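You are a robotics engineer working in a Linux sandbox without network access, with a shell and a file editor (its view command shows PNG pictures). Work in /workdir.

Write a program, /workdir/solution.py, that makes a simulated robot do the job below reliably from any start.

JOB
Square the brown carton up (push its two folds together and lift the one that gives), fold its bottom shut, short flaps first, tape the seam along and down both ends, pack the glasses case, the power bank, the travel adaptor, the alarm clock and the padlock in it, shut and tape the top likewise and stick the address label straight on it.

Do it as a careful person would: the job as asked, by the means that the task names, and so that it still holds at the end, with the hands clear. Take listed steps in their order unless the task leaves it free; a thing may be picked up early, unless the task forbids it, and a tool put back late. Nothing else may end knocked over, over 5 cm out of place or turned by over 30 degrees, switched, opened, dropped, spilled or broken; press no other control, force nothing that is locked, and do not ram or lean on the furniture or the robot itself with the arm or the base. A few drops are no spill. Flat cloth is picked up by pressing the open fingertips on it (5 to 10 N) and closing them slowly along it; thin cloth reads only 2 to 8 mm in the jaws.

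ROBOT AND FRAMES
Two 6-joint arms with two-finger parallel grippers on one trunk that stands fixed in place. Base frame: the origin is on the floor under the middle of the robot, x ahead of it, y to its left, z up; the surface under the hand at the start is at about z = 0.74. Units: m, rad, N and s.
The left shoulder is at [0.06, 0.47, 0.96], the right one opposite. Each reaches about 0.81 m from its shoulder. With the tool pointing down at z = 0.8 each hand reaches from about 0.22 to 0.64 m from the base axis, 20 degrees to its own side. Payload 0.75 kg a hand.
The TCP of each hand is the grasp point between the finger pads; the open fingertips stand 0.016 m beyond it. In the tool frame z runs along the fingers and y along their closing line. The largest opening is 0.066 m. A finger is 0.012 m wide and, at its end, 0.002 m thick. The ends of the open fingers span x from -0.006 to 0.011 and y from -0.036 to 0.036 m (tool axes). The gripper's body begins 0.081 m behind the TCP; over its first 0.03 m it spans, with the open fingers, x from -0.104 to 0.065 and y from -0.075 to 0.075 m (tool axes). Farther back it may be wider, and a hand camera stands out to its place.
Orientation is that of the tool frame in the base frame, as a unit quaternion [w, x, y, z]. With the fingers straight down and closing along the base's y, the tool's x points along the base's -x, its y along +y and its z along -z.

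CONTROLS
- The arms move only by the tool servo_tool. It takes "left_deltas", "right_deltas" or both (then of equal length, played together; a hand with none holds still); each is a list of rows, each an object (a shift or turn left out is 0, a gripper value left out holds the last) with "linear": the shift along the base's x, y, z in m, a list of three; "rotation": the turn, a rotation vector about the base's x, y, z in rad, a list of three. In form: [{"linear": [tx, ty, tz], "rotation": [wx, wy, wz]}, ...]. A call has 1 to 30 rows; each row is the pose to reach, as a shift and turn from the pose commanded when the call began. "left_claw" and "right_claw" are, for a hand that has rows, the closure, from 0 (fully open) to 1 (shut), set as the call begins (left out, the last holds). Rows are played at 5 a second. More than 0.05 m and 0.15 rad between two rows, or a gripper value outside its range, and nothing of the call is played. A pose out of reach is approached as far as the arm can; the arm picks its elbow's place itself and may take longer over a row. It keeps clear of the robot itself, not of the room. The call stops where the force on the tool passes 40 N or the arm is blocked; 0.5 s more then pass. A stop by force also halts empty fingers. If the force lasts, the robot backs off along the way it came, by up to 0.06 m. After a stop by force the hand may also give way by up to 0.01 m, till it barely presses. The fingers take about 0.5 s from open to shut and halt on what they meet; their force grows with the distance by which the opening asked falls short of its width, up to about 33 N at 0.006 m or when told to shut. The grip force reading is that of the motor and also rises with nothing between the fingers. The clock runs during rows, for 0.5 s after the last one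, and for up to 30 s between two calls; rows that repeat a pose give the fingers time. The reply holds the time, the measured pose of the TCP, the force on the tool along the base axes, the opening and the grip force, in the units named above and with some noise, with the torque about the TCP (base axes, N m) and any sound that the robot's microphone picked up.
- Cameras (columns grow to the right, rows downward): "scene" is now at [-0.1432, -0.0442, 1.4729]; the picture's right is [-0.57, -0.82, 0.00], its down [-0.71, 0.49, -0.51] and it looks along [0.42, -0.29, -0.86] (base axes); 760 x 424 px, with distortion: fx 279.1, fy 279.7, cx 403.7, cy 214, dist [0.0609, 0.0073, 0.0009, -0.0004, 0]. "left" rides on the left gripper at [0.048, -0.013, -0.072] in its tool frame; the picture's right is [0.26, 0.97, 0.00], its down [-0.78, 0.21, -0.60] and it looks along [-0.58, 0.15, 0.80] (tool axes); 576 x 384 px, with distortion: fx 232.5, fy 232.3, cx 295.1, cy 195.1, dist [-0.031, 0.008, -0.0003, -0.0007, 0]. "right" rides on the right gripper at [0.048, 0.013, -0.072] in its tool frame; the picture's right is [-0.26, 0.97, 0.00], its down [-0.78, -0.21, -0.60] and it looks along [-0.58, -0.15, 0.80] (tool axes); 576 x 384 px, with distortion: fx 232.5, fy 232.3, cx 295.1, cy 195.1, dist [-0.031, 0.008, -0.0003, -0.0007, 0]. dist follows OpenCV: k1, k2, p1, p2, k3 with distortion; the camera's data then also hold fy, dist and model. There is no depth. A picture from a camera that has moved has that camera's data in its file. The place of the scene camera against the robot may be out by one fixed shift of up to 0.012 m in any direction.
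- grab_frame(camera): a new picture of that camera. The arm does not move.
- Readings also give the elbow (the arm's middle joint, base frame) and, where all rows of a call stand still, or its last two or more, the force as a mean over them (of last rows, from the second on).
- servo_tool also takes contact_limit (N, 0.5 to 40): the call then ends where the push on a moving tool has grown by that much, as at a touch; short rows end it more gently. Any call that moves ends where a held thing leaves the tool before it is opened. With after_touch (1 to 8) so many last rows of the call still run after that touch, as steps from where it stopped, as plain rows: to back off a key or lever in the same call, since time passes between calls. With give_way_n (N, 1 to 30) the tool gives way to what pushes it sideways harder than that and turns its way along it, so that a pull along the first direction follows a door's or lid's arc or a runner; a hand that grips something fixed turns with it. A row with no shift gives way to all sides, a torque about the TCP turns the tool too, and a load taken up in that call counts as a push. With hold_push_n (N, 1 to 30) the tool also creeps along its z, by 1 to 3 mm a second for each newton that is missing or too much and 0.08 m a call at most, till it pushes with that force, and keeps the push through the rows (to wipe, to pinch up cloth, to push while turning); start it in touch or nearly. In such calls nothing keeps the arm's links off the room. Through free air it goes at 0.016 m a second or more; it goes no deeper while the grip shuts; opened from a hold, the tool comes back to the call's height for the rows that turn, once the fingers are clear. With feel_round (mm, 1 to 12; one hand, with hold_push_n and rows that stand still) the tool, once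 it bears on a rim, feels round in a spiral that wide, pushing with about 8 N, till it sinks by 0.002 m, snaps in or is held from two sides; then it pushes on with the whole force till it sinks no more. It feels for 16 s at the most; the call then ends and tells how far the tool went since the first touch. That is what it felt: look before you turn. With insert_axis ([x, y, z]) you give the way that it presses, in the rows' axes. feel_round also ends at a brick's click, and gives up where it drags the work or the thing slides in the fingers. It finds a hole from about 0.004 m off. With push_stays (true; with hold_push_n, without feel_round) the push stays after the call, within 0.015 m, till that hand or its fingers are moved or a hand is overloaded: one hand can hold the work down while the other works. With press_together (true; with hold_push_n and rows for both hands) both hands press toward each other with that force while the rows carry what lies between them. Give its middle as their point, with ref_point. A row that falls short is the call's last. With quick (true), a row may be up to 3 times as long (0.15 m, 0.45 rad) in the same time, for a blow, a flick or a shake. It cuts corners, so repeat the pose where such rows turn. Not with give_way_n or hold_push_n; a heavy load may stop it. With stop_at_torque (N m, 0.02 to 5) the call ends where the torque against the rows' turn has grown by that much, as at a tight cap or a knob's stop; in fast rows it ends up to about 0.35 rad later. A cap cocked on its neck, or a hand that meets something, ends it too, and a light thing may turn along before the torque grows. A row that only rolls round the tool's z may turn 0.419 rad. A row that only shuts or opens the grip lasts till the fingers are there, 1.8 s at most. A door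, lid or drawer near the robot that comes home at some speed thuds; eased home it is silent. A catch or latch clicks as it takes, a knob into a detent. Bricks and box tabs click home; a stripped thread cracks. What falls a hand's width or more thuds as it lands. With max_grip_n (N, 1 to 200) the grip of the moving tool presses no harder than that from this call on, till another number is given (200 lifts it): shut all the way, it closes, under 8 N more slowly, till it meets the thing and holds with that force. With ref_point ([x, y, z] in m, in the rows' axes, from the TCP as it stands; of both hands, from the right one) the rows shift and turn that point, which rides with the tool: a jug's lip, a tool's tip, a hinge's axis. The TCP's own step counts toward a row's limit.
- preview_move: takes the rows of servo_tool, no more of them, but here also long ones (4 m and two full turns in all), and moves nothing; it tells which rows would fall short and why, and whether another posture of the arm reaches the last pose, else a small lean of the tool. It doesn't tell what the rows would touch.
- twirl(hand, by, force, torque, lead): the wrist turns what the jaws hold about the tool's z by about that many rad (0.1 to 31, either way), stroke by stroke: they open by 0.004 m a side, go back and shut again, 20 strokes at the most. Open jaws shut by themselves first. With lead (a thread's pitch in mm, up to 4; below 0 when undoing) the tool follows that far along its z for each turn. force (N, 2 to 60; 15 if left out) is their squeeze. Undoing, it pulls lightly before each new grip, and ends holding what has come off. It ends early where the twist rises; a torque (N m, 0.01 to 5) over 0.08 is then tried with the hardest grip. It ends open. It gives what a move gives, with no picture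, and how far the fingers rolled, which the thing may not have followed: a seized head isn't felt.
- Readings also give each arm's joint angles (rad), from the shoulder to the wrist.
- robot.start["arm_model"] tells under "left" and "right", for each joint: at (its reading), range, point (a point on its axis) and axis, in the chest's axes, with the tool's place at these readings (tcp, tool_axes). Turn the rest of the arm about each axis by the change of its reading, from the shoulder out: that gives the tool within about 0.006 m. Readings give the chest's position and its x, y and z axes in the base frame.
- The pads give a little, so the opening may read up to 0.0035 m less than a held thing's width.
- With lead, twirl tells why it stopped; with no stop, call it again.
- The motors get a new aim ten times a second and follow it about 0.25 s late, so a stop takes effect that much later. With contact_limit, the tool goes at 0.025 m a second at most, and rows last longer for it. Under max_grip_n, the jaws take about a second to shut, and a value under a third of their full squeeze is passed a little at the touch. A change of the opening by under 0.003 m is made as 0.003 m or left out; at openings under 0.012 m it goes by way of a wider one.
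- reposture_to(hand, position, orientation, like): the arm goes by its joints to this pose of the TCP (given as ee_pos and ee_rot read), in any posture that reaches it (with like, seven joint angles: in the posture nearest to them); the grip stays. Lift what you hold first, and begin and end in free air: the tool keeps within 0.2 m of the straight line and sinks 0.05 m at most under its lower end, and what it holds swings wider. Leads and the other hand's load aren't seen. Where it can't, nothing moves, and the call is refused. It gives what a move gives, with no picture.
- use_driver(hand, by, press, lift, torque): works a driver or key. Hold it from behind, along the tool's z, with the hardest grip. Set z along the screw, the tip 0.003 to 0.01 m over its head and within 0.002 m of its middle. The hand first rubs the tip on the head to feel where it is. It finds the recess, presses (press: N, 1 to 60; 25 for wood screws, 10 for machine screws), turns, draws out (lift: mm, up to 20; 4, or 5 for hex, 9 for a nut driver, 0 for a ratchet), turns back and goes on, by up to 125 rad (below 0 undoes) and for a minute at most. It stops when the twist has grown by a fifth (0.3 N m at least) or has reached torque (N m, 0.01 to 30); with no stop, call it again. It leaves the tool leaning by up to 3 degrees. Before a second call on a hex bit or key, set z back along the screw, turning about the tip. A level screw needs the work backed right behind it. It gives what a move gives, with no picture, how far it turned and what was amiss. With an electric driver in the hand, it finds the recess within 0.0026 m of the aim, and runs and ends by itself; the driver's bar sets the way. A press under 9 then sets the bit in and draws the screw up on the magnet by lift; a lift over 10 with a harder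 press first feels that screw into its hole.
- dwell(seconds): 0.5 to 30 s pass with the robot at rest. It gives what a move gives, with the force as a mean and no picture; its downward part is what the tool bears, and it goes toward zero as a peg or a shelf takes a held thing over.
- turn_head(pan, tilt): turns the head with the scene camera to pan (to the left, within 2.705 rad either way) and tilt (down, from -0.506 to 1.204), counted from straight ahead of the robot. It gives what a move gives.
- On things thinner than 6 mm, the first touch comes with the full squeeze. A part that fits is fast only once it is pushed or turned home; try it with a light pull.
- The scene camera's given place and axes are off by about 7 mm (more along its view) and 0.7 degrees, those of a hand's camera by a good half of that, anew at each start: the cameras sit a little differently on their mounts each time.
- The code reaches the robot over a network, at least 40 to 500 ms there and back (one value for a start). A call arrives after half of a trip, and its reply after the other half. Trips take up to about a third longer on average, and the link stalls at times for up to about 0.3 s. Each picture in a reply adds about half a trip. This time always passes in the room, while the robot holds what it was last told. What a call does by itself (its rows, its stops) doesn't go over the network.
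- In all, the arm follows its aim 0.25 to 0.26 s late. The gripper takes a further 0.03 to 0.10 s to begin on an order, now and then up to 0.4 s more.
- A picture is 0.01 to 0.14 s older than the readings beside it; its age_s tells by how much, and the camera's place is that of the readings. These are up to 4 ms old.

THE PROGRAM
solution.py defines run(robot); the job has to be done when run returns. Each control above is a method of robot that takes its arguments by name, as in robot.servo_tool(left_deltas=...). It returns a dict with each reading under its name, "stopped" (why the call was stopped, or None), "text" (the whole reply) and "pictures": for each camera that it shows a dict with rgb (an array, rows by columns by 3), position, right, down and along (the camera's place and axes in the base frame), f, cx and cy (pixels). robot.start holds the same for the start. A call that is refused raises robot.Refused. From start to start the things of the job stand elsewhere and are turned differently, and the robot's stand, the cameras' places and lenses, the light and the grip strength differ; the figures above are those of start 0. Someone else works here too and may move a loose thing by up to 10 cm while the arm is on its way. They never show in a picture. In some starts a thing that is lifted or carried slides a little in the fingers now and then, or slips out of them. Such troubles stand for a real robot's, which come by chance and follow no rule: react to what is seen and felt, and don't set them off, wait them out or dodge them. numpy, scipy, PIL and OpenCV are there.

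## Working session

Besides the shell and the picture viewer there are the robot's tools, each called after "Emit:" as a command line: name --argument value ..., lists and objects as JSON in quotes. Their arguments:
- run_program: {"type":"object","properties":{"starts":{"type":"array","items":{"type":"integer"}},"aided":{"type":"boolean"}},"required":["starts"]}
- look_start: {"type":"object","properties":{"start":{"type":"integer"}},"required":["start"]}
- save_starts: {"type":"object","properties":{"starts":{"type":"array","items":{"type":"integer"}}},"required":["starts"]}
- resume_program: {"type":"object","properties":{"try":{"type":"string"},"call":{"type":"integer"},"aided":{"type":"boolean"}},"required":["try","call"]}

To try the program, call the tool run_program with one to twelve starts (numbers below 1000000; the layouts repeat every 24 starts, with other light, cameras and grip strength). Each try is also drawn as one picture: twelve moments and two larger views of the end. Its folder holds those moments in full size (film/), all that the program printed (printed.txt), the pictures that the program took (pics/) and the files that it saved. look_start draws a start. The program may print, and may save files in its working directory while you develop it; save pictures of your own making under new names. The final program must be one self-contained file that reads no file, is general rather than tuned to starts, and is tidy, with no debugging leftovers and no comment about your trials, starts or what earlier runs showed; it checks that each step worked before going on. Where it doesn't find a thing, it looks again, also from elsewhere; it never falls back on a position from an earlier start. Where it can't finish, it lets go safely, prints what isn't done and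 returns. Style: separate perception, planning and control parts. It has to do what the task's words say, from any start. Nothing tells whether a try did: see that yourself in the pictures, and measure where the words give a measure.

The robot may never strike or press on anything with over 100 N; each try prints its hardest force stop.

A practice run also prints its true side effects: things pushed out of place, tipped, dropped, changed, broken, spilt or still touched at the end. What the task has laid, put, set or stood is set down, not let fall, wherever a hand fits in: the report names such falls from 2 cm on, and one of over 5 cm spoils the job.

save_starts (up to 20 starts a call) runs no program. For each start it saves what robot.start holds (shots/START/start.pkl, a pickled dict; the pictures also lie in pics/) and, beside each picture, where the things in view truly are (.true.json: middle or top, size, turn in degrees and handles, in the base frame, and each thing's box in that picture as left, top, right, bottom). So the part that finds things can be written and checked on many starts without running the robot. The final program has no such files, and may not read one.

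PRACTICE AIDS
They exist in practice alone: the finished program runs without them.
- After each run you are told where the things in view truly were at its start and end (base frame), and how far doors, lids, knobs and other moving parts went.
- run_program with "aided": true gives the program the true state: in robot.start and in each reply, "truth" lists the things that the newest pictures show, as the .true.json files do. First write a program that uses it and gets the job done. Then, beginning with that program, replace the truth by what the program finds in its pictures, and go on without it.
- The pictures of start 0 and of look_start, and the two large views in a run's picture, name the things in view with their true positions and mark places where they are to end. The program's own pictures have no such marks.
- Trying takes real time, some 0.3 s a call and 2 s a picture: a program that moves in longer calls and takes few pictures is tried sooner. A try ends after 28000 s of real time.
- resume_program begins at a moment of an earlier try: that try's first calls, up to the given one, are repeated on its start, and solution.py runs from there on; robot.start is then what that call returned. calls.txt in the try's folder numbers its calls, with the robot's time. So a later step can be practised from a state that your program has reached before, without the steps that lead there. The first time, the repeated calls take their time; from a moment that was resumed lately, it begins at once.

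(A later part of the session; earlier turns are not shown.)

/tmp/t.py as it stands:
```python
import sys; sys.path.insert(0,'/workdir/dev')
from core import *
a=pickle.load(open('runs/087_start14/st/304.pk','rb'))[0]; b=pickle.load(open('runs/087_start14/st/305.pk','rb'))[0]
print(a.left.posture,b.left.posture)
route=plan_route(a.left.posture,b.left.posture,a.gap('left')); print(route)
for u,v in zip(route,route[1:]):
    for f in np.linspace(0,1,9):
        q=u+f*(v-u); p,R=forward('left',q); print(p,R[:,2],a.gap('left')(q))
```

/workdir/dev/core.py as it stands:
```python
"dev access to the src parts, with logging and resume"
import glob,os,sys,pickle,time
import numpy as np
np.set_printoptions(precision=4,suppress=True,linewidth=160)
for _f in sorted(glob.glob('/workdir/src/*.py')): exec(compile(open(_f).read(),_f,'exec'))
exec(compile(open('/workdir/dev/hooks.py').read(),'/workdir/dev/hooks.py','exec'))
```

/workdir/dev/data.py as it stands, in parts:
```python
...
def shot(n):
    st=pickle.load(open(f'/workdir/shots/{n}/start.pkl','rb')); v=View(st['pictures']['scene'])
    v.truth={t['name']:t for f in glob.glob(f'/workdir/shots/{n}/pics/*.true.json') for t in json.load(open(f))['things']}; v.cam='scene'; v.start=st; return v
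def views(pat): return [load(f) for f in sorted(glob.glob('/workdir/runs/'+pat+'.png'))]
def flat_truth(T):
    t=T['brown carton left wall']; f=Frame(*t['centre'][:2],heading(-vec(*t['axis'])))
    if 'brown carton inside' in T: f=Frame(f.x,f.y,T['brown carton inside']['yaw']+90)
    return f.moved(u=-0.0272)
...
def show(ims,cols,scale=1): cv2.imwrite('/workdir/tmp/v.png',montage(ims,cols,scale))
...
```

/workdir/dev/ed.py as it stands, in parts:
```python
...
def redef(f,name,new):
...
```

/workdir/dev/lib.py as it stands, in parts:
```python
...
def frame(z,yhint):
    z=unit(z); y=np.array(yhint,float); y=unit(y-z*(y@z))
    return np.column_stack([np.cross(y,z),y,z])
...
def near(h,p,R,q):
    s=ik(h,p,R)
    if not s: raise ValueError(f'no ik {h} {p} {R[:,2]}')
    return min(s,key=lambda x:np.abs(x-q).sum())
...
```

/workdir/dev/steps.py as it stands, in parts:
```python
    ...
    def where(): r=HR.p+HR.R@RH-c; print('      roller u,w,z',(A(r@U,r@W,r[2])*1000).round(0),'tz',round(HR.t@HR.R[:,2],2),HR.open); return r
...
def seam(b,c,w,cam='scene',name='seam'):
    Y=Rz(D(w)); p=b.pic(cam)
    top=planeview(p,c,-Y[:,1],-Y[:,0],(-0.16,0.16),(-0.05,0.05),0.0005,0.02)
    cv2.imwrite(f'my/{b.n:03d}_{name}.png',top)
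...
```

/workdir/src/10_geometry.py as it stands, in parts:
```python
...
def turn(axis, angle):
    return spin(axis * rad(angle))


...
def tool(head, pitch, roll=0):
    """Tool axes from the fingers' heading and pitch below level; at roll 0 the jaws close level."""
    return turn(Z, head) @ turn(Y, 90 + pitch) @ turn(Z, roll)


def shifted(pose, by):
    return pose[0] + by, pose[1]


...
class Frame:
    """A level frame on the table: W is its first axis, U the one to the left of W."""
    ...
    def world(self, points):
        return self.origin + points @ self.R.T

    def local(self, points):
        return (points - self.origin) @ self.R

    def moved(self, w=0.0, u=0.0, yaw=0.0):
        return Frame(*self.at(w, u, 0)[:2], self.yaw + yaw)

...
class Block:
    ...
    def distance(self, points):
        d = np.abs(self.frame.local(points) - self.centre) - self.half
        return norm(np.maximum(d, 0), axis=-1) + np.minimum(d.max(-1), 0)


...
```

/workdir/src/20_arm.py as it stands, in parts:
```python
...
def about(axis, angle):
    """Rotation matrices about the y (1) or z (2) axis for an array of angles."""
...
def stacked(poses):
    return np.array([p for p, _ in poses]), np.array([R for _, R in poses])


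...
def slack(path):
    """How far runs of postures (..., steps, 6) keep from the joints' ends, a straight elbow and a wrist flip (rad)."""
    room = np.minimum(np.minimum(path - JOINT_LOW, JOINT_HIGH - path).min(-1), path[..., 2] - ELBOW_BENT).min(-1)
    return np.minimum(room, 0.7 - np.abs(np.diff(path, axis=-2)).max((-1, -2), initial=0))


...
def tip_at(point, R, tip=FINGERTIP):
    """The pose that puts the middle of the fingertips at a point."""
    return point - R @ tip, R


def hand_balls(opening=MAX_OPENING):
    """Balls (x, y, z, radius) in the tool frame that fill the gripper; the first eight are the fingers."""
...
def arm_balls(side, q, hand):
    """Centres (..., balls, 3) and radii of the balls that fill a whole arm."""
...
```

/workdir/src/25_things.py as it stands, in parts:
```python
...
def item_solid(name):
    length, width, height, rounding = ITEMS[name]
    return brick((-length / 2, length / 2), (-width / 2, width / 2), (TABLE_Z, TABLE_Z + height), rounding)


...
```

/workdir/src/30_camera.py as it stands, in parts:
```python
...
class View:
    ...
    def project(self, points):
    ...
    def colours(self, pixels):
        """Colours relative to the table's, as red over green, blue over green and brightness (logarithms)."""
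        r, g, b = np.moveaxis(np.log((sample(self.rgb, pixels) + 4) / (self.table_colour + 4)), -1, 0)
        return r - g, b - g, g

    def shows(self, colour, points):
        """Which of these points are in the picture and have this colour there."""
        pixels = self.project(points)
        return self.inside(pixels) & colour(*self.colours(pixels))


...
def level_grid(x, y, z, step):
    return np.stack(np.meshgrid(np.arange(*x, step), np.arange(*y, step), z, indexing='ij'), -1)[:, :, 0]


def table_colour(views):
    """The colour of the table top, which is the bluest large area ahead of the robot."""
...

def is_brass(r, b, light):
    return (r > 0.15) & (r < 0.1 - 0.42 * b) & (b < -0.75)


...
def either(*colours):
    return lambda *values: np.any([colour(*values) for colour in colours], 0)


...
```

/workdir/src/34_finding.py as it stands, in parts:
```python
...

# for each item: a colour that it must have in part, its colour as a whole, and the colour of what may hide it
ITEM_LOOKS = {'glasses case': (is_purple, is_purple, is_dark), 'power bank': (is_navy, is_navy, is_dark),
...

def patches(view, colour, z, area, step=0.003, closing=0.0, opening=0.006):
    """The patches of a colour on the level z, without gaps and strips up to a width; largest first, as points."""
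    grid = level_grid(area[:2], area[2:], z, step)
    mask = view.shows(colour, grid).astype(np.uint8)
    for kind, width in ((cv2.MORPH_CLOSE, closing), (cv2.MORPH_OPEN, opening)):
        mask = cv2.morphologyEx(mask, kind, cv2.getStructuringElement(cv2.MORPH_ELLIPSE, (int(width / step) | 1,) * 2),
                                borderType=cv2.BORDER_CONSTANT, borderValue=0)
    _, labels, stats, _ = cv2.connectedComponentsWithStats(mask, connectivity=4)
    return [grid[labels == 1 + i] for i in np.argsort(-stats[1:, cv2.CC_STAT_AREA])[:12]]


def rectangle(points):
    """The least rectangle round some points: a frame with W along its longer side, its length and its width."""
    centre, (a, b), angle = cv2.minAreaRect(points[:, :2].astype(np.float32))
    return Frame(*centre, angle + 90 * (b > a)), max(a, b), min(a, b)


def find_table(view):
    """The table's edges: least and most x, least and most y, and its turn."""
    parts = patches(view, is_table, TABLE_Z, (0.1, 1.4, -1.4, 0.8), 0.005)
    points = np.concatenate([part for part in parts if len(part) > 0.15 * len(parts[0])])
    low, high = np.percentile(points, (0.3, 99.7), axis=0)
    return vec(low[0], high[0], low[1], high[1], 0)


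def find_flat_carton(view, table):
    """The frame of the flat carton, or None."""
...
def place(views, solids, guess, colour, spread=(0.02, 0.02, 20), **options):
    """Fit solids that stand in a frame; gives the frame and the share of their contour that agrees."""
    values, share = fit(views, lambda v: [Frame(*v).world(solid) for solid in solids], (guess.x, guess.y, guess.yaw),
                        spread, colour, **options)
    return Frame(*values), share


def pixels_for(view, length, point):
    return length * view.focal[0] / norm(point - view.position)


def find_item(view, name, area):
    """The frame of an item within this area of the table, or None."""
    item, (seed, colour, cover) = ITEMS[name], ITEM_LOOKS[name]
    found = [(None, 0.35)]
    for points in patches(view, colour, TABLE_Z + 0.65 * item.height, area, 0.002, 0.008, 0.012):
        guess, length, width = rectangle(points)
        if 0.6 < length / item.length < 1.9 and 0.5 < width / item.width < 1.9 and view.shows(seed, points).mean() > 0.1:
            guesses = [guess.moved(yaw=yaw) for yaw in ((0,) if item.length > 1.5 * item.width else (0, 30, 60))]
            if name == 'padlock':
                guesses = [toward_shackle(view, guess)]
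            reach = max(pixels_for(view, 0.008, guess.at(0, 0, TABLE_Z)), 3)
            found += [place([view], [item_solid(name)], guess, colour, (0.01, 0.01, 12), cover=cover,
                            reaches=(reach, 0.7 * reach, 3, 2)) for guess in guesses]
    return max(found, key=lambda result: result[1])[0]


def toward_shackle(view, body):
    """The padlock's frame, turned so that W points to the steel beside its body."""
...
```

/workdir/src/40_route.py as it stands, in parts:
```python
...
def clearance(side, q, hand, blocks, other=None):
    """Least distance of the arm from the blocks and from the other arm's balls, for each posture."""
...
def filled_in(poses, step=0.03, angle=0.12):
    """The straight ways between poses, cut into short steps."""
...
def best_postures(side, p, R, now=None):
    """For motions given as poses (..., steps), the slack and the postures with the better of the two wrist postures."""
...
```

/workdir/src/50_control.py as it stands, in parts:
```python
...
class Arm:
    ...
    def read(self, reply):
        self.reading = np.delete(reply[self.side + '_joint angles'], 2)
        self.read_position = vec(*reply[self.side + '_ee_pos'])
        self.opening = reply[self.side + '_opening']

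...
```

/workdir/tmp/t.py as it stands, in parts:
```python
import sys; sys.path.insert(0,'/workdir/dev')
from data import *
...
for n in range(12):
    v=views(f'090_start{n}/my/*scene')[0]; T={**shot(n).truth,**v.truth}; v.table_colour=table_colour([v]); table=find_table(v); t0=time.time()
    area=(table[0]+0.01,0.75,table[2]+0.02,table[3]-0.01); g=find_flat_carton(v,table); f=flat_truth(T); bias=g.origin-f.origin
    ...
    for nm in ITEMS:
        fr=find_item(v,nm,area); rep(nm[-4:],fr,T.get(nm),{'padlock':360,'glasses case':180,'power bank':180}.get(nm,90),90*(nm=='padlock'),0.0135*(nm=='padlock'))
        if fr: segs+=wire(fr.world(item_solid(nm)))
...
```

```bash
cd /workdir; cat > tmp/t2.py <<'E'
import sys; sys.path.insert(0,'/workdir/dev')
from data import *
for n in range(12):
    v=views(f'090_start{n}/my/*scene')[0]; T={**shot(n).truth,**v.truth}; v.table_colour=table_colour([v]); table=find_table(v); g=find_flat_carton(v,table); c=vec(*T['padlock']['centre'])+g.origin-flat_truth(T).origin
    for p in patches(v,either(is_brass,is_board),0.752,(c[0]-.06,c[0]+.06,c[1]-.06,c[1]+.06),0.002,0.008,0.012)[:1]:
        col=np.array(v.colours(v.project(p))); bo=np.array(v.colours(v.project(g.world(level_grid((-.1,.1),(-.2,0),0.75,0.02).reshape(-1,3)))))
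        print(n,np.round(rectangle(p)[1:],3),np.median(col,1).round(2),v.shows(is_brass,p).mean().round(2),np.median(bo,1).round(2),round(place([v],[item_solid('padlock')],toward_shackle(v,rectangle(p)[0]),either(is_brass,is_board),(0.01,0.01,12),reaches=(3,2,3,2))[1],2))
E
python3 tmp/t2.py
```

```text
0 [0.04 0.04] [ 0.34 -0.89 -0.29] 0.72 [ 0.34 -0.43 -0.06] 0.6
1 [0.043 0.04 ] [ 0.36 -0.91 -0.29] 0.69 [ 0.35 -0.44 -0.05] 0.45
2 [0.047 0.04 ] [ 0.34 -0.82 -0.27] 0.61 [ 0.34 -0.43 -0.06] 0.55
3 [0.039 0.037] [ 0.35 -0.87 -0.2 ] 0.61 [ 0.34 -0.42 -0.04] 0.6
4 [0.039 0.039] [ 0.37 -0.9  -0.44] 0.64 [ 0.35 -0.44 -0.06] 0.55
5 [0.04  0.038] [ 0.36 -0.78 -0.33] 0.52 [ 0.38 -0.45 -0.04] 0.78
6 [0.043 0.041] [ 0.38 -1.   -0.24] 0.73 [ 0.37 -0.47 -0.09] 0.5
7 [0.048 0.036] [ 0.36 -0.76 -0.33] 0.51 [ 0.35 -0.45 -0.06] 0.62
8 [0.043 0.038] [ 0.35 -0.86 -0.29] 0.61 [ 0.36 -0.45 -0.14] 0.56
9 [0.042 0.034] [ 0.39 -0.9  -0.4 ] 0.67 [ 0.37 -0.44 -0.08] 0.5
10 [0.044 0.037] [ 0.37 -1.   -0.3 ] 0.73 [ 0.32 -0.41 -0.07] 0.67
11 [0.043 0.039] [ 0.34 -0.78 -0.35] 0.52 [ 0.33 -0.43 -0.06] 0.44
```

```bash
cd /workdir; python3 - <<'E'
import sys; sys.path.insert(0,'dev'); from ed import *
sub('34','''for i in np.argsort(-stats[1:, cv2.CC_STAT_AREA])[:12]]''','''for i in np.argsort(-stats[1:, cv2.CC_STAT_AREA])[:30]]''')
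redef('34','find_item','''
def find_item(view, name, area):
    """The frame of an item within this area of the table, or None."""
    item, (seed, colour, cover) = ITEMS[name], ITEM_LOOKS[name]
    patch_colour, closing = (seed, 0.05) if name == 'alarm clock' else (colour, 0.008)
    found = [(None, 0.3)]
    for points in patches(view, patch_colour, TABLE_Z + 0.65 * item.height, area, 0.002, closing, 0.012):
        guess, length, width = rectangle(points)
        if 0.6 < length / item.length < 1.9 and 0.5 < width / item.width < 1.9 and view.shows(seed, points).mean() > 0.15:
            guesses = [guess.moved(yaw=yaw) for yaw in ((0,) if item.length > 1.5 * item.width else (0, 30, 60))]
            if name == 'padlock':
                guesses = [toward_shackle(view, guess)]
            reach = max(pixels_for(view, 0.008, guess.at(0, 0, TABLE_Z)), 3)
            found += [place([view], [item_solid(name)], guess, colour, (0.01, 0.01, 12), cover=cover,
                            reaches=(reach, 0.7 * reach, 3, 2)) for guess in guesses]
    return max(found, key=lambda result: result[1])[0]
''')
E
python3 tmp/t.py | cut -c1-62
```

```text
0 case 2/-0 bank 1/-0 ptor 2/2 lock 4/0 lock 6/-3 gun ? lab 3/
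1 case 3/-2 bank 2/0 ptor 3/-1 lock 3/-2 lock 4/-1 gun ? lab 3
2 case 6/0 bank 5/-0 ptor 3/-0 lock 12/16 lock 3/2 gun ? lab 7
3 case 7/1 bank 4/1 ptor 8/1 lock 8/0 lock NONE gun ? lab 9/0 
4 case 2/-1 bank 2/-1 ptor 1/5 lock 12/41 lock 3/4 gun ? lab 2
5 case 12/0 bank 6/2 ptor 1/0 lock 7/-1 lock 8/2 gun ? lab 9/0
6 case 4/-1 bank 4/-0 ptor 4/1 lock 2/-3 lock 4/4 gun ? lab 3/
7 case 8/2 bank 6/0 ptor 4/1 lock 15/-14 lock 4/1 gun ? lab 8/
8 case 5/0 bank 4/1 ptor 3/1 lock 3/-1 lock 1/11 gun ? lab 5/0
9 case 1/1 bank 2/1 ptor 2/2 lock 3/-3 lock 5/1 gun ? lab 6/-0
10 case 11/1 bank 6/1 ptor 6/1 lock 6/3 lock 7/-3 gun ? lab 9/
11 case 8/-1 bank 6/0 ptor 4/-1 lock 6/1 lock 4/-1 gun ? lab 6
```

```bash
cd /workdir; python3 - <<'E'
import sys; sys.path.insert(0,'dev'); from ed import *
redef('34','find_item','''
def find_item(view, name, area):
    """The frame of an item within this area of the table, or None."""
    item, (top, telltale, cover) = ITEMS[name], ITEM_LOOKS[name]
    found = [(None, 0.3)]
    for points in patches(view, top, TABLE_Z + 0.7 * item.height, area, 0.002):
        guess, length, width = rectangle(points)
        around = 1.3 * points - 0.3 * points.mean(0)
        if 0.6 < length / item.length < 1.9 and 0.5 < width / item.width < 1.9 and view.shows(telltale, around).mean() > 0.05:
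            guesses = [guess.moved(yaw=yaw) for yaw in ((0,) if item.length > 1.5 * item.width else (0, 30, 60))]
            if name == 'padlock':
                guesses = [toward_shackle(view, guess)]
            reach = max(pixels_for(view, 0.008, guess.at(0, 0, TABLE_Z)), 3)
            found += [place([view], [item_solid(name)], guess, either(top, telltale), (0.01, 0.01, 12), cover=cover,
                            reaches=(reach, 0.7 * reach, 3, 2)) for guess in guesses]
    return max(found, key=lambda result: result[1])[0]
''')
s=open('src/34_finding.py').read(); i=s.index('# for each item'); j=s.index('def patches')
s=s[:i]+'''# for each item: the colour of its top, a colour that it shows at least in part, and that of what may hide it
ITEM_LOOKS = {'glasses case': (is_purple, is_purple, is_dark), 'power bank': (is_navy, is_navy, is_dark),
              'travel adaptor': (is_white, is_white, either(is_dark, is_green)),
              'alarm clock': (is_white, is_green, is_dark), 'padlock': (either(is_brass, is_board), is_brass, is_dark)}


'''+s[j:]
open('src/34_finding.py','w').write(s)
E
python3 tmp/t.py | cut -c1-62 | tr '\n' ';'
```

```text
0 case 2/-1 bank 1/-0 ptor 2/0 lock NONE lock 6/2 gun ? lab 3/;1 case 4/-1 bank 2/-0 ptor 3/-1 lock 3/0 lock 4/-1 gun ? lab 3;2 case 6/0 bank 5/-0 ptor 3/0 lock NONE lock 4/3 gun ? lab 7/0;3 case 6/1 bank 4/1 ptor 8/1 lock 13/3 lock 8/8 gun ? lab 9/0 ;4 case 2/-1 bank 2/-1 ptor 1/3 lock NONE lock 4/2 gun ? lab 2/;5 case 12/1 bank 6/2 ptor 1/0 lock 2/-0 lock 9/1 gun ? lab 9/0;6 case 4/-1 bank 4/-0 ptor 4/1 lock NONE lock NONE gun ? lab 3;7 case 9/2 bank 6/0 ptor 4/1 lock NONE lock 4/1 gun ? lab 8/2 ;8 case 5/-1 bank 4/1 ptor 3/3 lock NONE lock 27/-151 gun ? lab;9 case 4/1 bank 2/1 ptor 3/-1 lock 5/2 lock 3/8 gun ? lab 6/-0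;10 case 11/1 bank 7/2 ptor 6/1 lock NONE lock 8/-3 gun ? lab 9;11 case 8/-0 bank 6/0 ptor 4/1 lock 9/-8 lock 27/-125 gun ? la;
```

```bash
cd /workdir; python3 - <<'E'
import sys; sys.path.insert(0,'dev'); from ed import *
redef('34','find_item','''
def find_item(view, name, area, step=0.003):
    """The frame of an item within this area of the table, or None."""
    item, (colour, telltale, rival) = ITEMS[name], ITEM_LOOKS[name]
    grid = level_grid(area[:2], area[2:], TABLE_Z + 0.6 * item.height, step)
    own, telling, rivalling = (view.shows(c, grid).astype(np.float32) for c in (colour, telltale, rival))
    extent = step * (int(item.length / 2 / step) + 8.5)
    window = level_grid((step / 2 - extent, extent), (step / 2 - extent, extent), 0, step)
    best = 0.3, None
    for yaw in range(0, 180 if item.length > 1.5 * item.width else 90, 10):
        beyond = (np.abs(Frame(0, 0, yaw).local(window)[..., :2]) - (item.length / 2, item.width / 2)).max(-1)
        inner, ring = beyond < 0, (beyond > 0.003) & (beyond < 0.012)
        score = (cv2.filter2D(own, -1, inner / inner.sum() - ring / ring.sum())
                 + np.minimum(3 * cv2.filter2D(telling - 3 * rivalling, -1, inner / inner.sum()) - 0.5, 0))
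        if score.max() > best[0]:
            best = score.max(), Frame(*grid.reshape(-1, 3)[score.argmax(), :2], yaw)
    if best[1] is None:
        return None
    guess = toward_shackle(view, best[1]) if name == 'padlock' else best[1]
    reach = max(pixels_for(view, 0.007, guess.at(0, 0, TABLE_Z)), 3)
    return place([view], [item_solid(name)], guess, colour, (0.005, 0.005, 8), reaches=(reach, 0.7 * reach, 3, 2))[0]
''')
s=open('src/34_finding.py').read(); i=s.index('# for each item'); j=s.index('def patches')
s=s[:i]+'''# for each item: its colour, one that it shows at least in part, and one that it never shows
ITEM_LOOKS = {'glasses case': (is_purple, is_purple, is_green), 'power bank': (is_navy, is_navy, is_green),
              'travel adaptor': (is_white, is_white, is_green),
              'alarm clock': (either(is_green, is_white, is_pale_green), is_green, is_purple),
              'padlock': (either(is_brass, is_board), is_brass, is_red_or_orange)}


'''+s[j:]
open('src/34_finding.py','w').write(s)
sub('30','def is_brass','''def is_pale_green(r, b, light):
    return (r < 0.12) & (b < -0.1) & (light > -0.1)


def is_brass''')
E
python3 tmp/t.py | cut -c1-62 | tr '\n' ';'
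```

```text
0 case 1/-2 bank 1/-0 ptor 4/0 lock 3/3 lock 3/-3 gun ? lab 3/;1 case 2/-2 bank 3/-0 ptor 8/-1 lock 1/-1 lock 3/3 gun ? lab 3;2 case 6/-0 bank 5/-0 ptor 3/-1 lock 3/5 lock 5/-2 gun ? lab 7;3 case 6/0 bank 5/0 ptor 11/9 lock 11/-0 lock 10/7 gun ? lab 9;4 case 2/-2 bank 3/-1 ptor 14/6 lock 1/1 lock 3/3 gun ? lab 2/;5 case 12/-1 bank 6/3 ptor 1/-10 lock 1/10 lock 6/-7 gun ? lab;6 case 4/-1 bank 4/0 ptor 4/-6 lock 4/8 lock 4/-0 gun ? lab 3/;7 case 8/3 bank 7/1 ptor 2/5 lock 6/2 lock 2/2 gun ? lab 8/2 (;8 case 5/-2 bank 4/3 ptor 10/7 lock 2/-2 lock 1/10 gun ? lab 5;9 case 1/-0 bank 2/1 ptor 2/6 lock 3/2 lock 4/-4 gun ? lab 6/-;10 case 11/1 bank 6/2 ptor 8/2 lock 4/5 lock 8/-1 gun ? lab 9/;11 case 6/0 bank 6/-0 ptor 9/-10 lock 6/0 lock 4/3 gun ? lab 6;
```

```bash
cd /workdir; cat > src/42_motions.py <<'E'
# ======================================================================== planning: the hands' poses
#
# These poses are given in the carton's frame: x (W) points away from the robot, y (U) to the left along the seam.
# `end` is +1 for the left short side and -1 for the right; `side` is +1 for the far long side and -1 for the near.

END_OF = {'left': 1, 'right': -1}

# the tube's shear, the push that brings its folds together, and the push down on the fold that rises
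SQUARING = ((2, 18, 0), (8, 18, 0), (14, 15, 1), (25, 10, 1.5), (45, 6, 2), (60, 6, 4), (75, 6, 7), (90, 4, 4),
            (105, 5, 6), (120, 3, 7), (133, 3, 5))
# the carton's turn about U and the height of its middle, to stand it up and to turn it over
STANDING_UP = ((0, 0.86), (25, 0.905), (50, 0.925), (75, 0.912), (90, 0.897), (90, 0.883))
TURNING_OVER = ((0, 0.897), (20, 0.928), (45, 0.938), (70, 0.932), (100, 0.905), (130, 0.888), (155, 0.865),
                (180, 0.83), (180, 0.805), (180, 0.792))
# the roller's u and height over the top, the gun's tilt, and its push along U and up
TAPE_START = ((-0.1405, -0.036, 50, 5, 0), (-0.1405, -0.022, 50, 5, 1), (-0.1405, -0.008, 45, 5, 1),
              (-0.14, 0.006, 32, 3, 1), (-0.132, 0.013, 20, 2.5, 0), (-0.12, 0.012, 8, 1.5, -2.5),
              (-0.11, 0.012, 0, 1.5, -6), (-0.09, 0.012, -6, 1.5, -6), (-0.04, 0.012, -9, 1.5, -6),
              (0.02, 0.012, -12, 1.5, -6))
TAPE_END = ((0.06, 0.012, -18, 1.5, -6), (0.09, 0.012, -26, 1.5, -6), (0.115, 0.012, -35, 1, -6),
            (0.125, 0.012, -52, 0, -3), (0.134, 0.011, -56, 0, -1), (0.139, 0.005, -59, -1, 0),
            (0.14, -0.002, -60, -3, 0), (0.1405, -0.012, -65, -6, -1), (0.1405, -0.03, -65, -6, -1.5),
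            (0.1405, -0.05, -65, -6, -1.5))
GUN_GRIP = vec(-0.037, -0.017, -0.007)         # where the TCP lies in the gun's frame
GUN_LEAN, GUN_DROOP = 44, 50                   # the hand's lean toward the handle as it takes the gun, and once it hangs


def at_low_fold(back=0.0):
    """The left fingertips on the table against the flat carton's left fold."""
    return tip_at(vec(-0.02, 0.1255 + back, TABLE_Z + 0.002), tool(-68, 51, -90))


def at_rising_fold(shear, back=0.0):
    """The right fingers overhanging the fold that rises. Past square, the left hand's rail holds the wall back."""
    slide = 0.12 * np.tan(rad(max(shear - 88, 0)))
    point = vec(0, -0.1215 - 0.1965 * cos(shear) - slide - back, 0.737 + 0.1965 * sin(shear))
    return tip_at(point, tool(90, np.interp(shear, (20, 70, 90, 130), (85, 120, 112, 95))), vec(-0.006, 0, 0.016))


def standing_up(end, angle, z, gap=0.0):
    """An open hand on a short wall of the tube, which has been turned up by an angle."""
    T = turn(Y, angle)
    return tip_at(z * Z + T @ vec(0, end * (HALF_U + gap), 0.025), T @ tool(-90 * end, 0, 90 * (end > 0)))


def turning_over(end, angle, z, gap=0.0):
    """An open hand on a short wall; it comes from above before the turn and after it."""
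    pitch = np.interp(angle, (0, 45, 120, 180), (-22, 0, 0, 25))
    return tip_at(vec(0, end * (HALF_U + BOARD / 2 + gap), z), turn(Y, 180 - angle) @ tool(-90 * end, pitch))


def flap_axes(outward, angle):
    """The directions along a flap that is folded in by an angle, and out of its outer face."""
    return cos(angle) * Z - sin(angle) * outward, cos(angle) * outward + sin(angle) * Z


def on_short_flap(end, angle, top, gap=0.0):
    along, out = flap_axes(end * Y, angle)
    point = vec(0, end * HALF_U, top - 1.5 * BOARD) + 0.06 * along + (0.005 + gap) * out
    return tip_at(point, tool(-90 * end, np.interp(angle, (0, 100, 125), (30, 36, 53))))


def fork(top, height, u=0.0):
    """The open right hand over the gap between the short flaps, with a fingertip for each."""
    return tip_at(vec(-0.005, u, top - BOARD + height), tool(0, 76))


def on_long_flap(side, angle, top, radius, u, gap):
    along, out = flap_axes(side * X, angle)
    return vec(side * HALF_W, u, top - BOARD / 2) + radius * along + gap * out


def pinching(side, angle, top, u=0.103):
    """The left hand's hold on a long flap's left corner."""
    return tip_at(on_long_flap(side, angle, top, 0.08, u, 0), turn(Y, -side * angle) @ tool(-90, 15))


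def pressing_near_flap(angle, top, gap=0.0):
    return tip_at(on_long_flap(-1, angle, top, 0.06, -0.02, 0.005 + gap), tool(0, 60))


def straddling(angle, top, gap=0.0):
    """The open left hand's far finger on the far flap; at 90 degrees it has a finger on each side of the seam."""
    point = on_long_flap(1, angle, top, np.interp(angle, (40, 90), (0.075, 0.066)), 0.09, 0.005 + gap)
    return tip_at(point - 0.0335 * X, tool(-90, 45))


def anchoring(top, gap=0.0):
    """The left hand on the far left corner, out of the gun's way."""
    return tip_at(vec(0.088, 0.112, top + 0.002 + gap), tool(-116, 18))


def gun_in_hand(lean):
    """The hand's axes in the gun's frame."""
    return tool(0, 90 - lean, 180)


def taping(u, height, tilt, top, lean=GUN_DROOP):
    """The pose that puts the gun's roller over the seam's line."""
    ahead = sin(tilt) * Y - cos(tilt) * Z
    gun = np.column_stack([ahead, np.cross(-X, ahead), -X])
    return vec(0, u, top + height) + gun @ (GUN_GRIP - ROLLER), gun @ gun_in_hand(lean)


def gun_balls():
    """Balls that fill the held gun, in the tool frame."""
    balls = np.array([(0.04, 0.011, 0, 0.053), (0.105, -0.03, 0, 0.028), (0.135, -0.04, 0, 0.02), (-0.02, -0.017, 0, 0.022),
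                      (-0.06, -0.017, 0, 0.02), (-0.1, -0.017, 0, 0.02), (-0.135, -0.017, 0, 0.02)])
    return np.c_[(balls[:, :3] - GUN_GRIP) @ gun_in_hand(GUN_DROOP), balls[:, 3]]


E
cat > src/44_sites.py <<'E'
# ======================================================================== planning: where the carton is worked on

class Stage:
    """What one stage of the work needs: the hands' motions, and room and table for the carton, in its frame."""

    def __init__(self, motions, body, feet):
        self.motions = [(side, *stacked(filled_in(poses, 0.06, 0.3))) for side, poses in motions]
        self.body, self.feet = body, np.array([(w, u, TABLE_Z) for w, u in feet])

    def __add__(self, other):
        both = Stage([], np.r_[self.body, other.body], np.r_[self.feet, other.feet][:, :2])
        both.motions = self.motions + other.motions
        return both

    def rate(self, sites, table, blocks, floor=-0.5):
        """For sites (x, y, yaw), how well the stage can be done there: 1 is amply, 0 barely."""
        R, origin = about(2, rad(sites[:, 2])), np.c_[sites[:, :2], np.zeros(len(sites))]
        feet = origin[:, None] + self.feet @ R.swapaxes(1, 2)
        score = (feet[..., 0].min(1) - table[0]) / 0.02
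        live = score > floor
        body = origin[live, None] + self.body @ R[live].swapaxes(1, 2)
        score[live] = np.minimum(score[live], np.min([block.distance(body).min(1) for block in blocks], 0) / 0.02)
        for clear in (False, True):
            for side, p, axes in self.motions:
                live = score > floor
                room, paths = best_postures(side, origin[live, None] + p @ R[live].swapaxes(1, 2), R[live, None] @ axes)
                rating = clearance(side, paths, hand_balls(), blocks).min(1) / 0.015 if clear else room / 0.2
                score[live] = np.minimum(score[live], rating)
        return score

    def swept(self, site):
        """Balls (x, y, z, radius) that the carton and the arms pass through at a site."""
        balls = [np.c_[site.world(self.body), np.full(len(self.body), 0.015)]]
        for side, p, axes in self.motions:
            centres, radii = arm_balls(side, best_postures(side, site.world(p), site.R @ axes)[1], hand_balls())
            balls.append(np.c_[centres.reshape(-1, 3), np.tile(radii, len(centres))])
        return np.concatenate(balls)


def slab(w, u, z, step=0.03):
    """Points that fill a level rectangle."""
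    ws, us = (np.linspace(low, high, int((high - low) / step) + 2) for low, high in (w, u))
    return np.array([(a, b, z) for a in ws for b in us])


FOOTPRINT = slab((-0.102, 0.102), (-0.129, 0.129), TABLE_Z + 0.01)
LOADED_FEET = ((-0.09, -0.1), (-0.09, 0.1))


def squaring_stage():
    rising = [at_rising_fold(2, 0.02)] + [at_rising_fold(shear) for shear, _, _ in SQUARING]
    motions = [('left', [shifted(at_low_fold(0.02), 0.04 * Z), at_low_fold()]), ('right', rising)]
    motions += [(side, [shifted(standing_up(end, *step), -0.03 * Y) for step in ((0, 0.84),) + STANDING_UP[:2]])
                for side, end in END_OF.items()]
    return Stage(motions, slab((-0.148, 0.148), (-0.32, 0.135), TABLE_Z + 0.01), ((-0.06, -0.32), (-0.06, 0.14)))


def standing_up_stage():
    return Stage([(side, [standing_up(end, *step) for step in STANDING_UP] + [standing_up(end, *STANDING_UP[-1], 0.03)])
                  for side, end in END_OF.items()], FOOTPRINT, LOADED_FEET)


def closing_stage(top):
    motions = [(side, [on_short_flap(end, 0, top, 0.03)] + [on_short_flap(end, angle, top) for angle in (0, 60, 100, 120)])
               for side, end in END_OF.items()]
    motions += [('left', [pinching(side, 0, top, 0.15)] + [pinching(side, angle, top) for angle in (0, 40, 78)])
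                for side in (1, -1)]
    motions += [('right', [fork(top, 0.1), fork(top, 0)]), ('right', [pressing_near_flap(78, top, 0.05)]),
                ('left', [straddling(37, top, 0.02), straddling(90, top)])]
    return Stage(motions, FOOTPRINT, LOADED_FEET)


def taping_stage(top):
    gun = [taping(-0.18, -0.03, 50, top)] + [taping(*step[:3], top) for step in TAPE_START + TAPE_END]
    return Stage([('right', gun + [taping(0.15, -0.05, -35, top)]), ('left', [straddling(90, top), anchoring(top)])],
                 FOOTPRINT, LOADED_FEET)


def turning_stage(steps):
    return Stage([(side, [turning_over(end, *TURNING_OVER[0], 0.03)] + [turning_over(end, *step) for step in steps])
                  for side, end in END_OF.items()], FOOTPRINT, LOADED_FEET)


SITES = np.array(list(product(np.arange(0.3, 0.58, 0.01), np.arange(-0.42, -0.05, 0.015), range(-20, 45, 5))))


def choose_site(stage, table, blocks, near):
    """The best site for a stage and its rating; among ample ones, the nearest to a frame."""
    for floor in (0.5, 0, -1, -9):
        score = stage.rate(SITES, table, blocks, floor)
        if score.max() > floor:
            break
    way = norm((SITES - (near.x, near.y, near.yaw)) * (1, 1, 0.003), axis=1)
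    best = np.argmax(np.minimum(score, 1) - way)
    return Frame(*SITES[best]), score[best]


E
cat > tmp/t2.py <<'E'
import sys; sys.path.insert(0,'/workdir/dev')
from data import *
S={'square':squaring_stage(),'stand':standing_up_stage(),'closeH':closing_stage(HIGH_TOP),'tapeH':taping_stage(HIGH_TOP),'flip':turning_stage(TURNING_OVER),'closeL':closing_stage(LOW_TOP),'tapeL':taping_stage(LOW_TOP)}
ims=[]; sh=(len(set(SITES[:,0])),len(set(SITES[:,1])),len(set(SITES[:,2]))); R={}
for k,s in S.items():
    t=time.time(); R[k]=sc=s.rate(SITES,vec(0.1,1,-1,1),ROBOT_BODY,0); print(k,round(sc.max(),2),SITES[sc.argmax()],(sc>0.3).sum(),f'{time.time()-t:.1f}s')
for a,b in (('closeH','tapeH'),('closeL','tapeL'),('stand','closeH'),('tapeH','flip'),('flip','closeL')): m=np.minimum(R[a],R[b]); print(a,b,m.max().round(2),SITES[m.argmax()],(m>0.3).sum())
for k,sc in R.items():
    g=sc.reshape(sh)[::-1,::-1]
    for j in range(sh[2]):
        a=g[:,:,j]; im=np.where(a[...,None]>0,np.dstack([0*a,np.clip(a,0,1)*255,(1-np.clip(a,0,1))*255]),60).astype(np.uint8); im=cv2.resize(im,(110,84),interpolation=cv2.INTER_NEAREST)
        im[int((0.575-0.45)/0.28*84)]=255; im[:,int((0.2-0.0525)/0.375*110)]=255; im[0]=0; im[:,0]=0; cv2.putText(im,f'{k} {-20+5*j}',(2,80),0,0.35,(255,255,255),1); ims.append(im)
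show(ims,sh[2])
E
python3 tmp/t2.py
```

```text
square 2.06 [ 0.4   -0.135 10.   ] 1499 1.2s
stand 2.1 [ 0.43  -0.075  5.   ] 2896 1.4s
closeH 1.52 [ 0.39 -0.09 -5.  ] 853 0.7s
tapeH 1.45 [ 0.37  -0.195 40.   ] 22 0.5s
flip 2.06 [ 0.46 -0.06  5.  ] 2340 1.6s
closeL 1.44 [ 0.41 -0.06 -5.  ] 689 0.6s
tapeL 0.89 [ 0.39  -0.195 35.   ] 28 0.4s
closeH tapeH 0.89 [ 0.36 -0.18 40.  ] 19
closeL tapeL -0.02 [ 0.37  -0.255 35.   ] 0
stand closeH 1.49 [ 0.39 -0.09 -5.  ] 769
tapeH flip 0.1 [ 0.39  -0.165 40.   ] 0
flip closeL 1.44 [ 0.41 -0.06 -5.  ] 482
```

View /workdir/tmp/v.png

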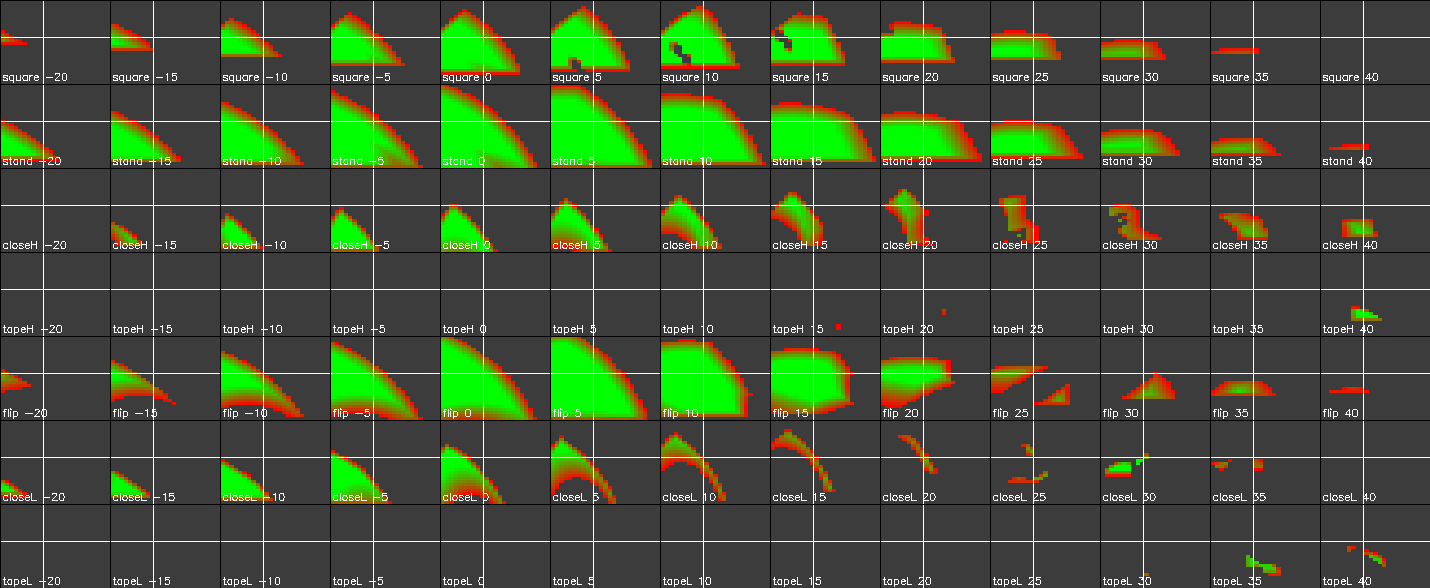

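```bash
cd /workdir; cat > tmp/t3.py <<'E'
import sys; sys.path.insert(0,'/workdir/dev')
from data import *
for top in (HIGH_TOP,LOW_TOP):
  s=taping_stage(top); f=Frame(0.44,-0.24,27)
  for side,p,R in s.motions:
    room,path=best_postures(side,f.world(p),f.R@R); print(side,room.round(2),clearance(side,path,hand_balls(),ROBOT_BODY).min().round(3))
    if side=='right': print(deg(path[[0,3,5,7,9,11,13,15,17,19,21,-3,-1]]).round().astype(int).T)
print(deg(JOINT_LOW).round(),deg(JOINT_HIGH).round())
E
python3 tmp/t3.py
```

```text
right 0.08 0.062
[[-26 -22 -10   8  29  43  64  75  80  81  82  82  74]
 [ 39  28   8  -4  -7  -5   8  25  38  43  49  50  24]
 [ 62  73  81  90  94  92  79  64  51  48  48  51  73]
 [ 60  58  39  14 -11 -23 -43 -56 -64 -67 -69 -69 -52]
 [ 89  83  70  56  54  58  73  88  97  99  99  98  79]
 [-40 -41 -37 -23   2  18  33  32  26  26  28  31  42]]
left -0.04 0.051
right 0.22 0.035
[[-26 -22 -10   8  29  43  64  75  80  81  82  82  74]
 [ 46  34  11  -2  -5  -3  10  28  42  48  55  57  29]
 [ 68  82  96 107 110 108  95  78  64  59  55  55  84]
 [ 61  60  46  19 -15 -30 -48 -58 -64 -66 -68 -68 -55]
 [ 82  75  57  38  36  41  61  79  90  93  95  94  70]
 [-52 -54 -50 -30   8  28  47  46  41  40  40  42  56]]
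left -0.24 0.05
[-175. -104.    2. -175. -105. -175.] [175.  70. 178. 175. 126. 175.]
```

```bash
cd /workdir; sed -i 's/filled_in(poses, 0.06, 0.3)/filled_in(poses, 0.04, 0.16)/' src/44_sites.py; cat > tmp/t3.py <<'E'
import sys; sys.path.insert(0,'/workdir/dev')
from data import *
def why(s,f):
  for side,p,R in s.motions:
    room,path=best_postures(side,f.world(p),f.R@R); m=np.c_[path-JOINT_LOW,JOINT_HIGH-path,path[:,2]-ELBOW_BENT]; i,j=np.unravel_index(m.argmin(),m.shape)
    print('  ',side,room.round(2),f'step {i}/{len(p)}',(['lo%d'%k for k in range(6)]+['hi%d'%k for k in range(6)]+['elbow'])[j],m.min().round(2),'diff',np.abs(np.diff(path,axis=0)).max(initial=0).round(2),'clr',clearance(side,path,hand_balls(),ROBOT_BODY).min().round(3),deg(path[i]).round())
if __name__=='__main__':
  for top in (HIGH_TOP,LOW_TOP):
    for f in (Frame(0.44,-0.24,27),Frame(0.44,-0.21,25)): print(top,f); why(taping_stage(top),f)
  why(closing_stage(LOW_TOP),Frame(0.44,-0.21,25))
E
python3 tmp/t3.py
```

```text
0.9363 (0.4400, -0.2400, 27.0)
   right 0.08 step 27/34 elbow 0.08 diff 0.22 clr 0.062 [ 82.  48.  46. -70. 100.  25.]
   left 0.05 step 0/6 elbow 0.05 diff 0.45 clr 0.051 [61. 49. 44.  2. 42. -2.]
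0.9363 (0.4400, -0.2100, 25.0)
   right -0.52 step 24/34 elbow -0.52 diff 0.37 clr 0.067 [ 80.  60.  11. -68. 106.  10.]
   left 0.23 step 0/6 elbow 0.29 diff 0.47 clr 0.052 [ 59.  42.  58.   7.  36. -10.]
0.8398 (0.4400, -0.2400, 27.0)
   right 0.22 step 29/34 hi1 0.22 diff 0.29 clr 0.035 [ 82.  57.  55. -68.  94.  42.]
   left 0.03 step 5/6 hi1 0.2 diff 0.67 clr 0.05 [  42.   59.   62.   95.   44. -116.]
0.8398 (0.4400, -0.2100, 25.0)
   right -0.44 step 27/34 elbow -0.44 diff 0.39 clr 0.043 [ 82.  73.  16. -71. 103.  20.]
   left 0.08 step 5/6 hi1 0.23 diff 0.62 clr 0.05 [  39.   57.   66.   94.   49. -118.]
   left -0.09 step 7/8 elbow 0.16 diff 0.79 clr 0.054 [ 59.  58.  50.   7.  32. -10.]
   right 0.43 step 0/8 hi4 0.43 diff 0.1 clr 0.071 [  -6.   45.   69.   49.  102. -127.]
   left 0.31 step 12/13 hi1 0.31 diff 0.31 clr 0.054 [ 63.  52.  88.  17. -48. -89.]
   left 0.29 step 12/13 hi1 0.29 diff 0.3 clr 0.051 [ 54.  53.  85. -35. -50. 101.]
   right 0.6 step 3/4 hi1 0.86 diff 0.1 clr 0.077 [ 36.  21. 104.  -4.  41.  13.]
   right 0.7 step 0/1 hi2 0.92 diff 0.0 clr 0.101 [ 35.  -1. 125. -12.  27.  20.]
   left 0.29 step 0/4 elbow 0.29 diff 0.07 clr 0.054 [ 55.  44.  58.  13.  34. -18.]
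```

```bash
cd /workdir; python3 - <<'E'
import sys; sys.path.insert(0,'dev'); from ed import *
sub('20','0.7 - np.abs(np.diff(path, axis=-2)).max((-1, -2), initial=0))','1.6 - 2 * np.abs(np.diff(path, axis=-2)).max((-1, -2), initial=0))')
sub('44','room / 0.2','room / 0.15')
sub('44',"('left', [straddling(90, top), anchoring(top)])]","('left', [straddling(90, top)]),\n                  ('left', [anchoring(top)])]")
sub('42','tool(-90, 45))','tool(-90, np.interp(angle, (40, 90), (42, 34))))')
sub('42','-65, -6','-63, -6',0)
sub('44','range(-20, 45, 5)','range(-10, 55, 5)')
E
sed -i 's/{-20+5\*j}/{-10+5*j}/; s/^S={.*/S={"closeH":closing_stage(HIGH_TOP),"tapeH":taping_stage(HIGH_TOP),"closeL":closing_stage(LOW_TOP),"tapeL":taping_stage(LOW_TOP)}/; s/,(.stand.,.closeH.).*(.flip.,.closeL.))/)/' tmp/t2.py; python3 tmp/t2.py
```

```text
closeH 3.9 [ 0.39  -0.135 15.   ] 1378 1.2s
tapeH 2.7 [ 0.39  -0.255 30.   ] 260 0.7s
closeL 3.27 [ 0.39 -0.06 15.  ] 1280 1.1s
tapeL 1.84 [ 0.43  -0.225 30.   ] 409 0.8s
closeH tapeH 1.49 [ 0.37 -0.21 35.  ] 89
closeL tapeL 0.95 [ 0.43 -0.21 35.  ] 11
```

View /workdir/tmp/v.png

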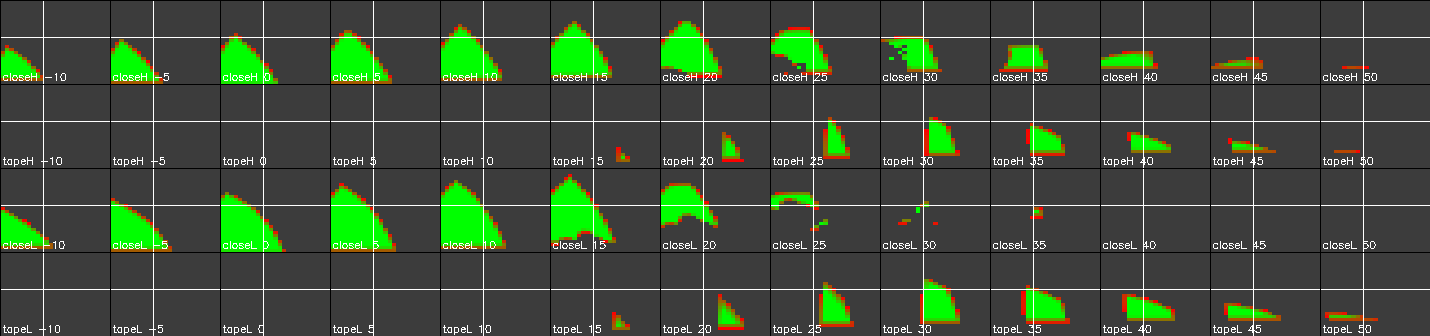

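```bash
cd /workdir; python3 - <<'E'
import sys; sys.path.insert(0,'dev'); from ed import *
sub('42','np.interp(angle, (0, 100, 125), (30, 36, 53))','np.interp(angle, (0, 100, 125), (28, 30, 53))')
sub('44','for angle in (0, 60, 100, 120)])\n               for side, end in END_OF.items()]','for angle in (0, 60, most)])\n               for side, end, most in ((\'left\', 1, 100), (\'right\', -1, 118))]')
sub('42','@ tool(-90, 15))','@ tool(-90, PP))')
E
cat > tmp/t3.py <<'E'
import sys; sys.path.insert(0,'/workdir/dev')
from data import *
import core
T=vec(0.1,1,-1,1)
for top in (HIGH_TOP,LOW_TOP):
    sc=taping_stage(top).rate(SITES,T,ROBOT_BODY,0); ok=SITES[sc>0.6]; print(top,len(ok),[(round(x,2),(np.abs(ok[:,0]-x)<1e-3).sum()) for x in (0.36,0.40,0.43,0.45,0.47)])
    for pp in (0,15,30,40):
        core.PP=pp; c=closing_stage(top); out=[]
        for m in c.motions:
            s=Stage([],c.body,c.feet[:,:2]); s.motions=[m]; out.append(int((s.rate(ok,T,ROBOT_BODY,0)>0.6).sum()))
        g=ok[c.rate(ok,T,ROBOT_BODY,0)>0.6]; print(' ',pp,out,len(g),g.max(0) if len(g) else '',g.min(0) if len(g) else '')
E
python3 tmp/t3.py | sed 's/np.int64//g'
```

```text
0.9363 198 [(0.36, (36)), (0.4, (17)), (0.43, (7)), (0.45, (3)), (0.47, (0))]
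  0 [176, 161, 198, 197, 198, 198, 101] 79 [ 0.43  -0.135 45.   ] [ 0.34 -0.27 25.  ]
  15 [176, 161, 161, 168, 198, 198, 101] 79 [ 0.43  -0.135 45.   ] [ 0.34 -0.27 25.  ]
  30 [176, 161, 190, 89, 198, 198, 101] 25 [ 0.43 -0.15 45.  ] [ 0.34 -0.27 25.  ]
  40 [176, 161, 114, 66, 198, 198, 101] 52 [ 0.43  -0.165 40.   ] [ 0.34  -0.255 25.   ]
0.8398 321 [(0.36, (52)), (0.4, (28)), (0.43, (14)), (0.45, (7)), (0.47, (2))]
  0 [228, 296, 169, 107, 321, 321, 229] 22 [ 0.45 -0.21 35.  ] [ 0.33  -0.285 15.   ]
  15 [228, 296, 86, 237, 321, 321, 229] 14 [ 0.45 -0.21 35.  ] [ 0.34  -0.285 15.   ]
  30 [228, 296, 8, 83, 321, 321, 229] 0  
  40 [228, 296, 98, 125, 321, 321, 229] 17 [ 0.44 -0.21 35.  ] [ 0.37  -0.255 25.   ]
```

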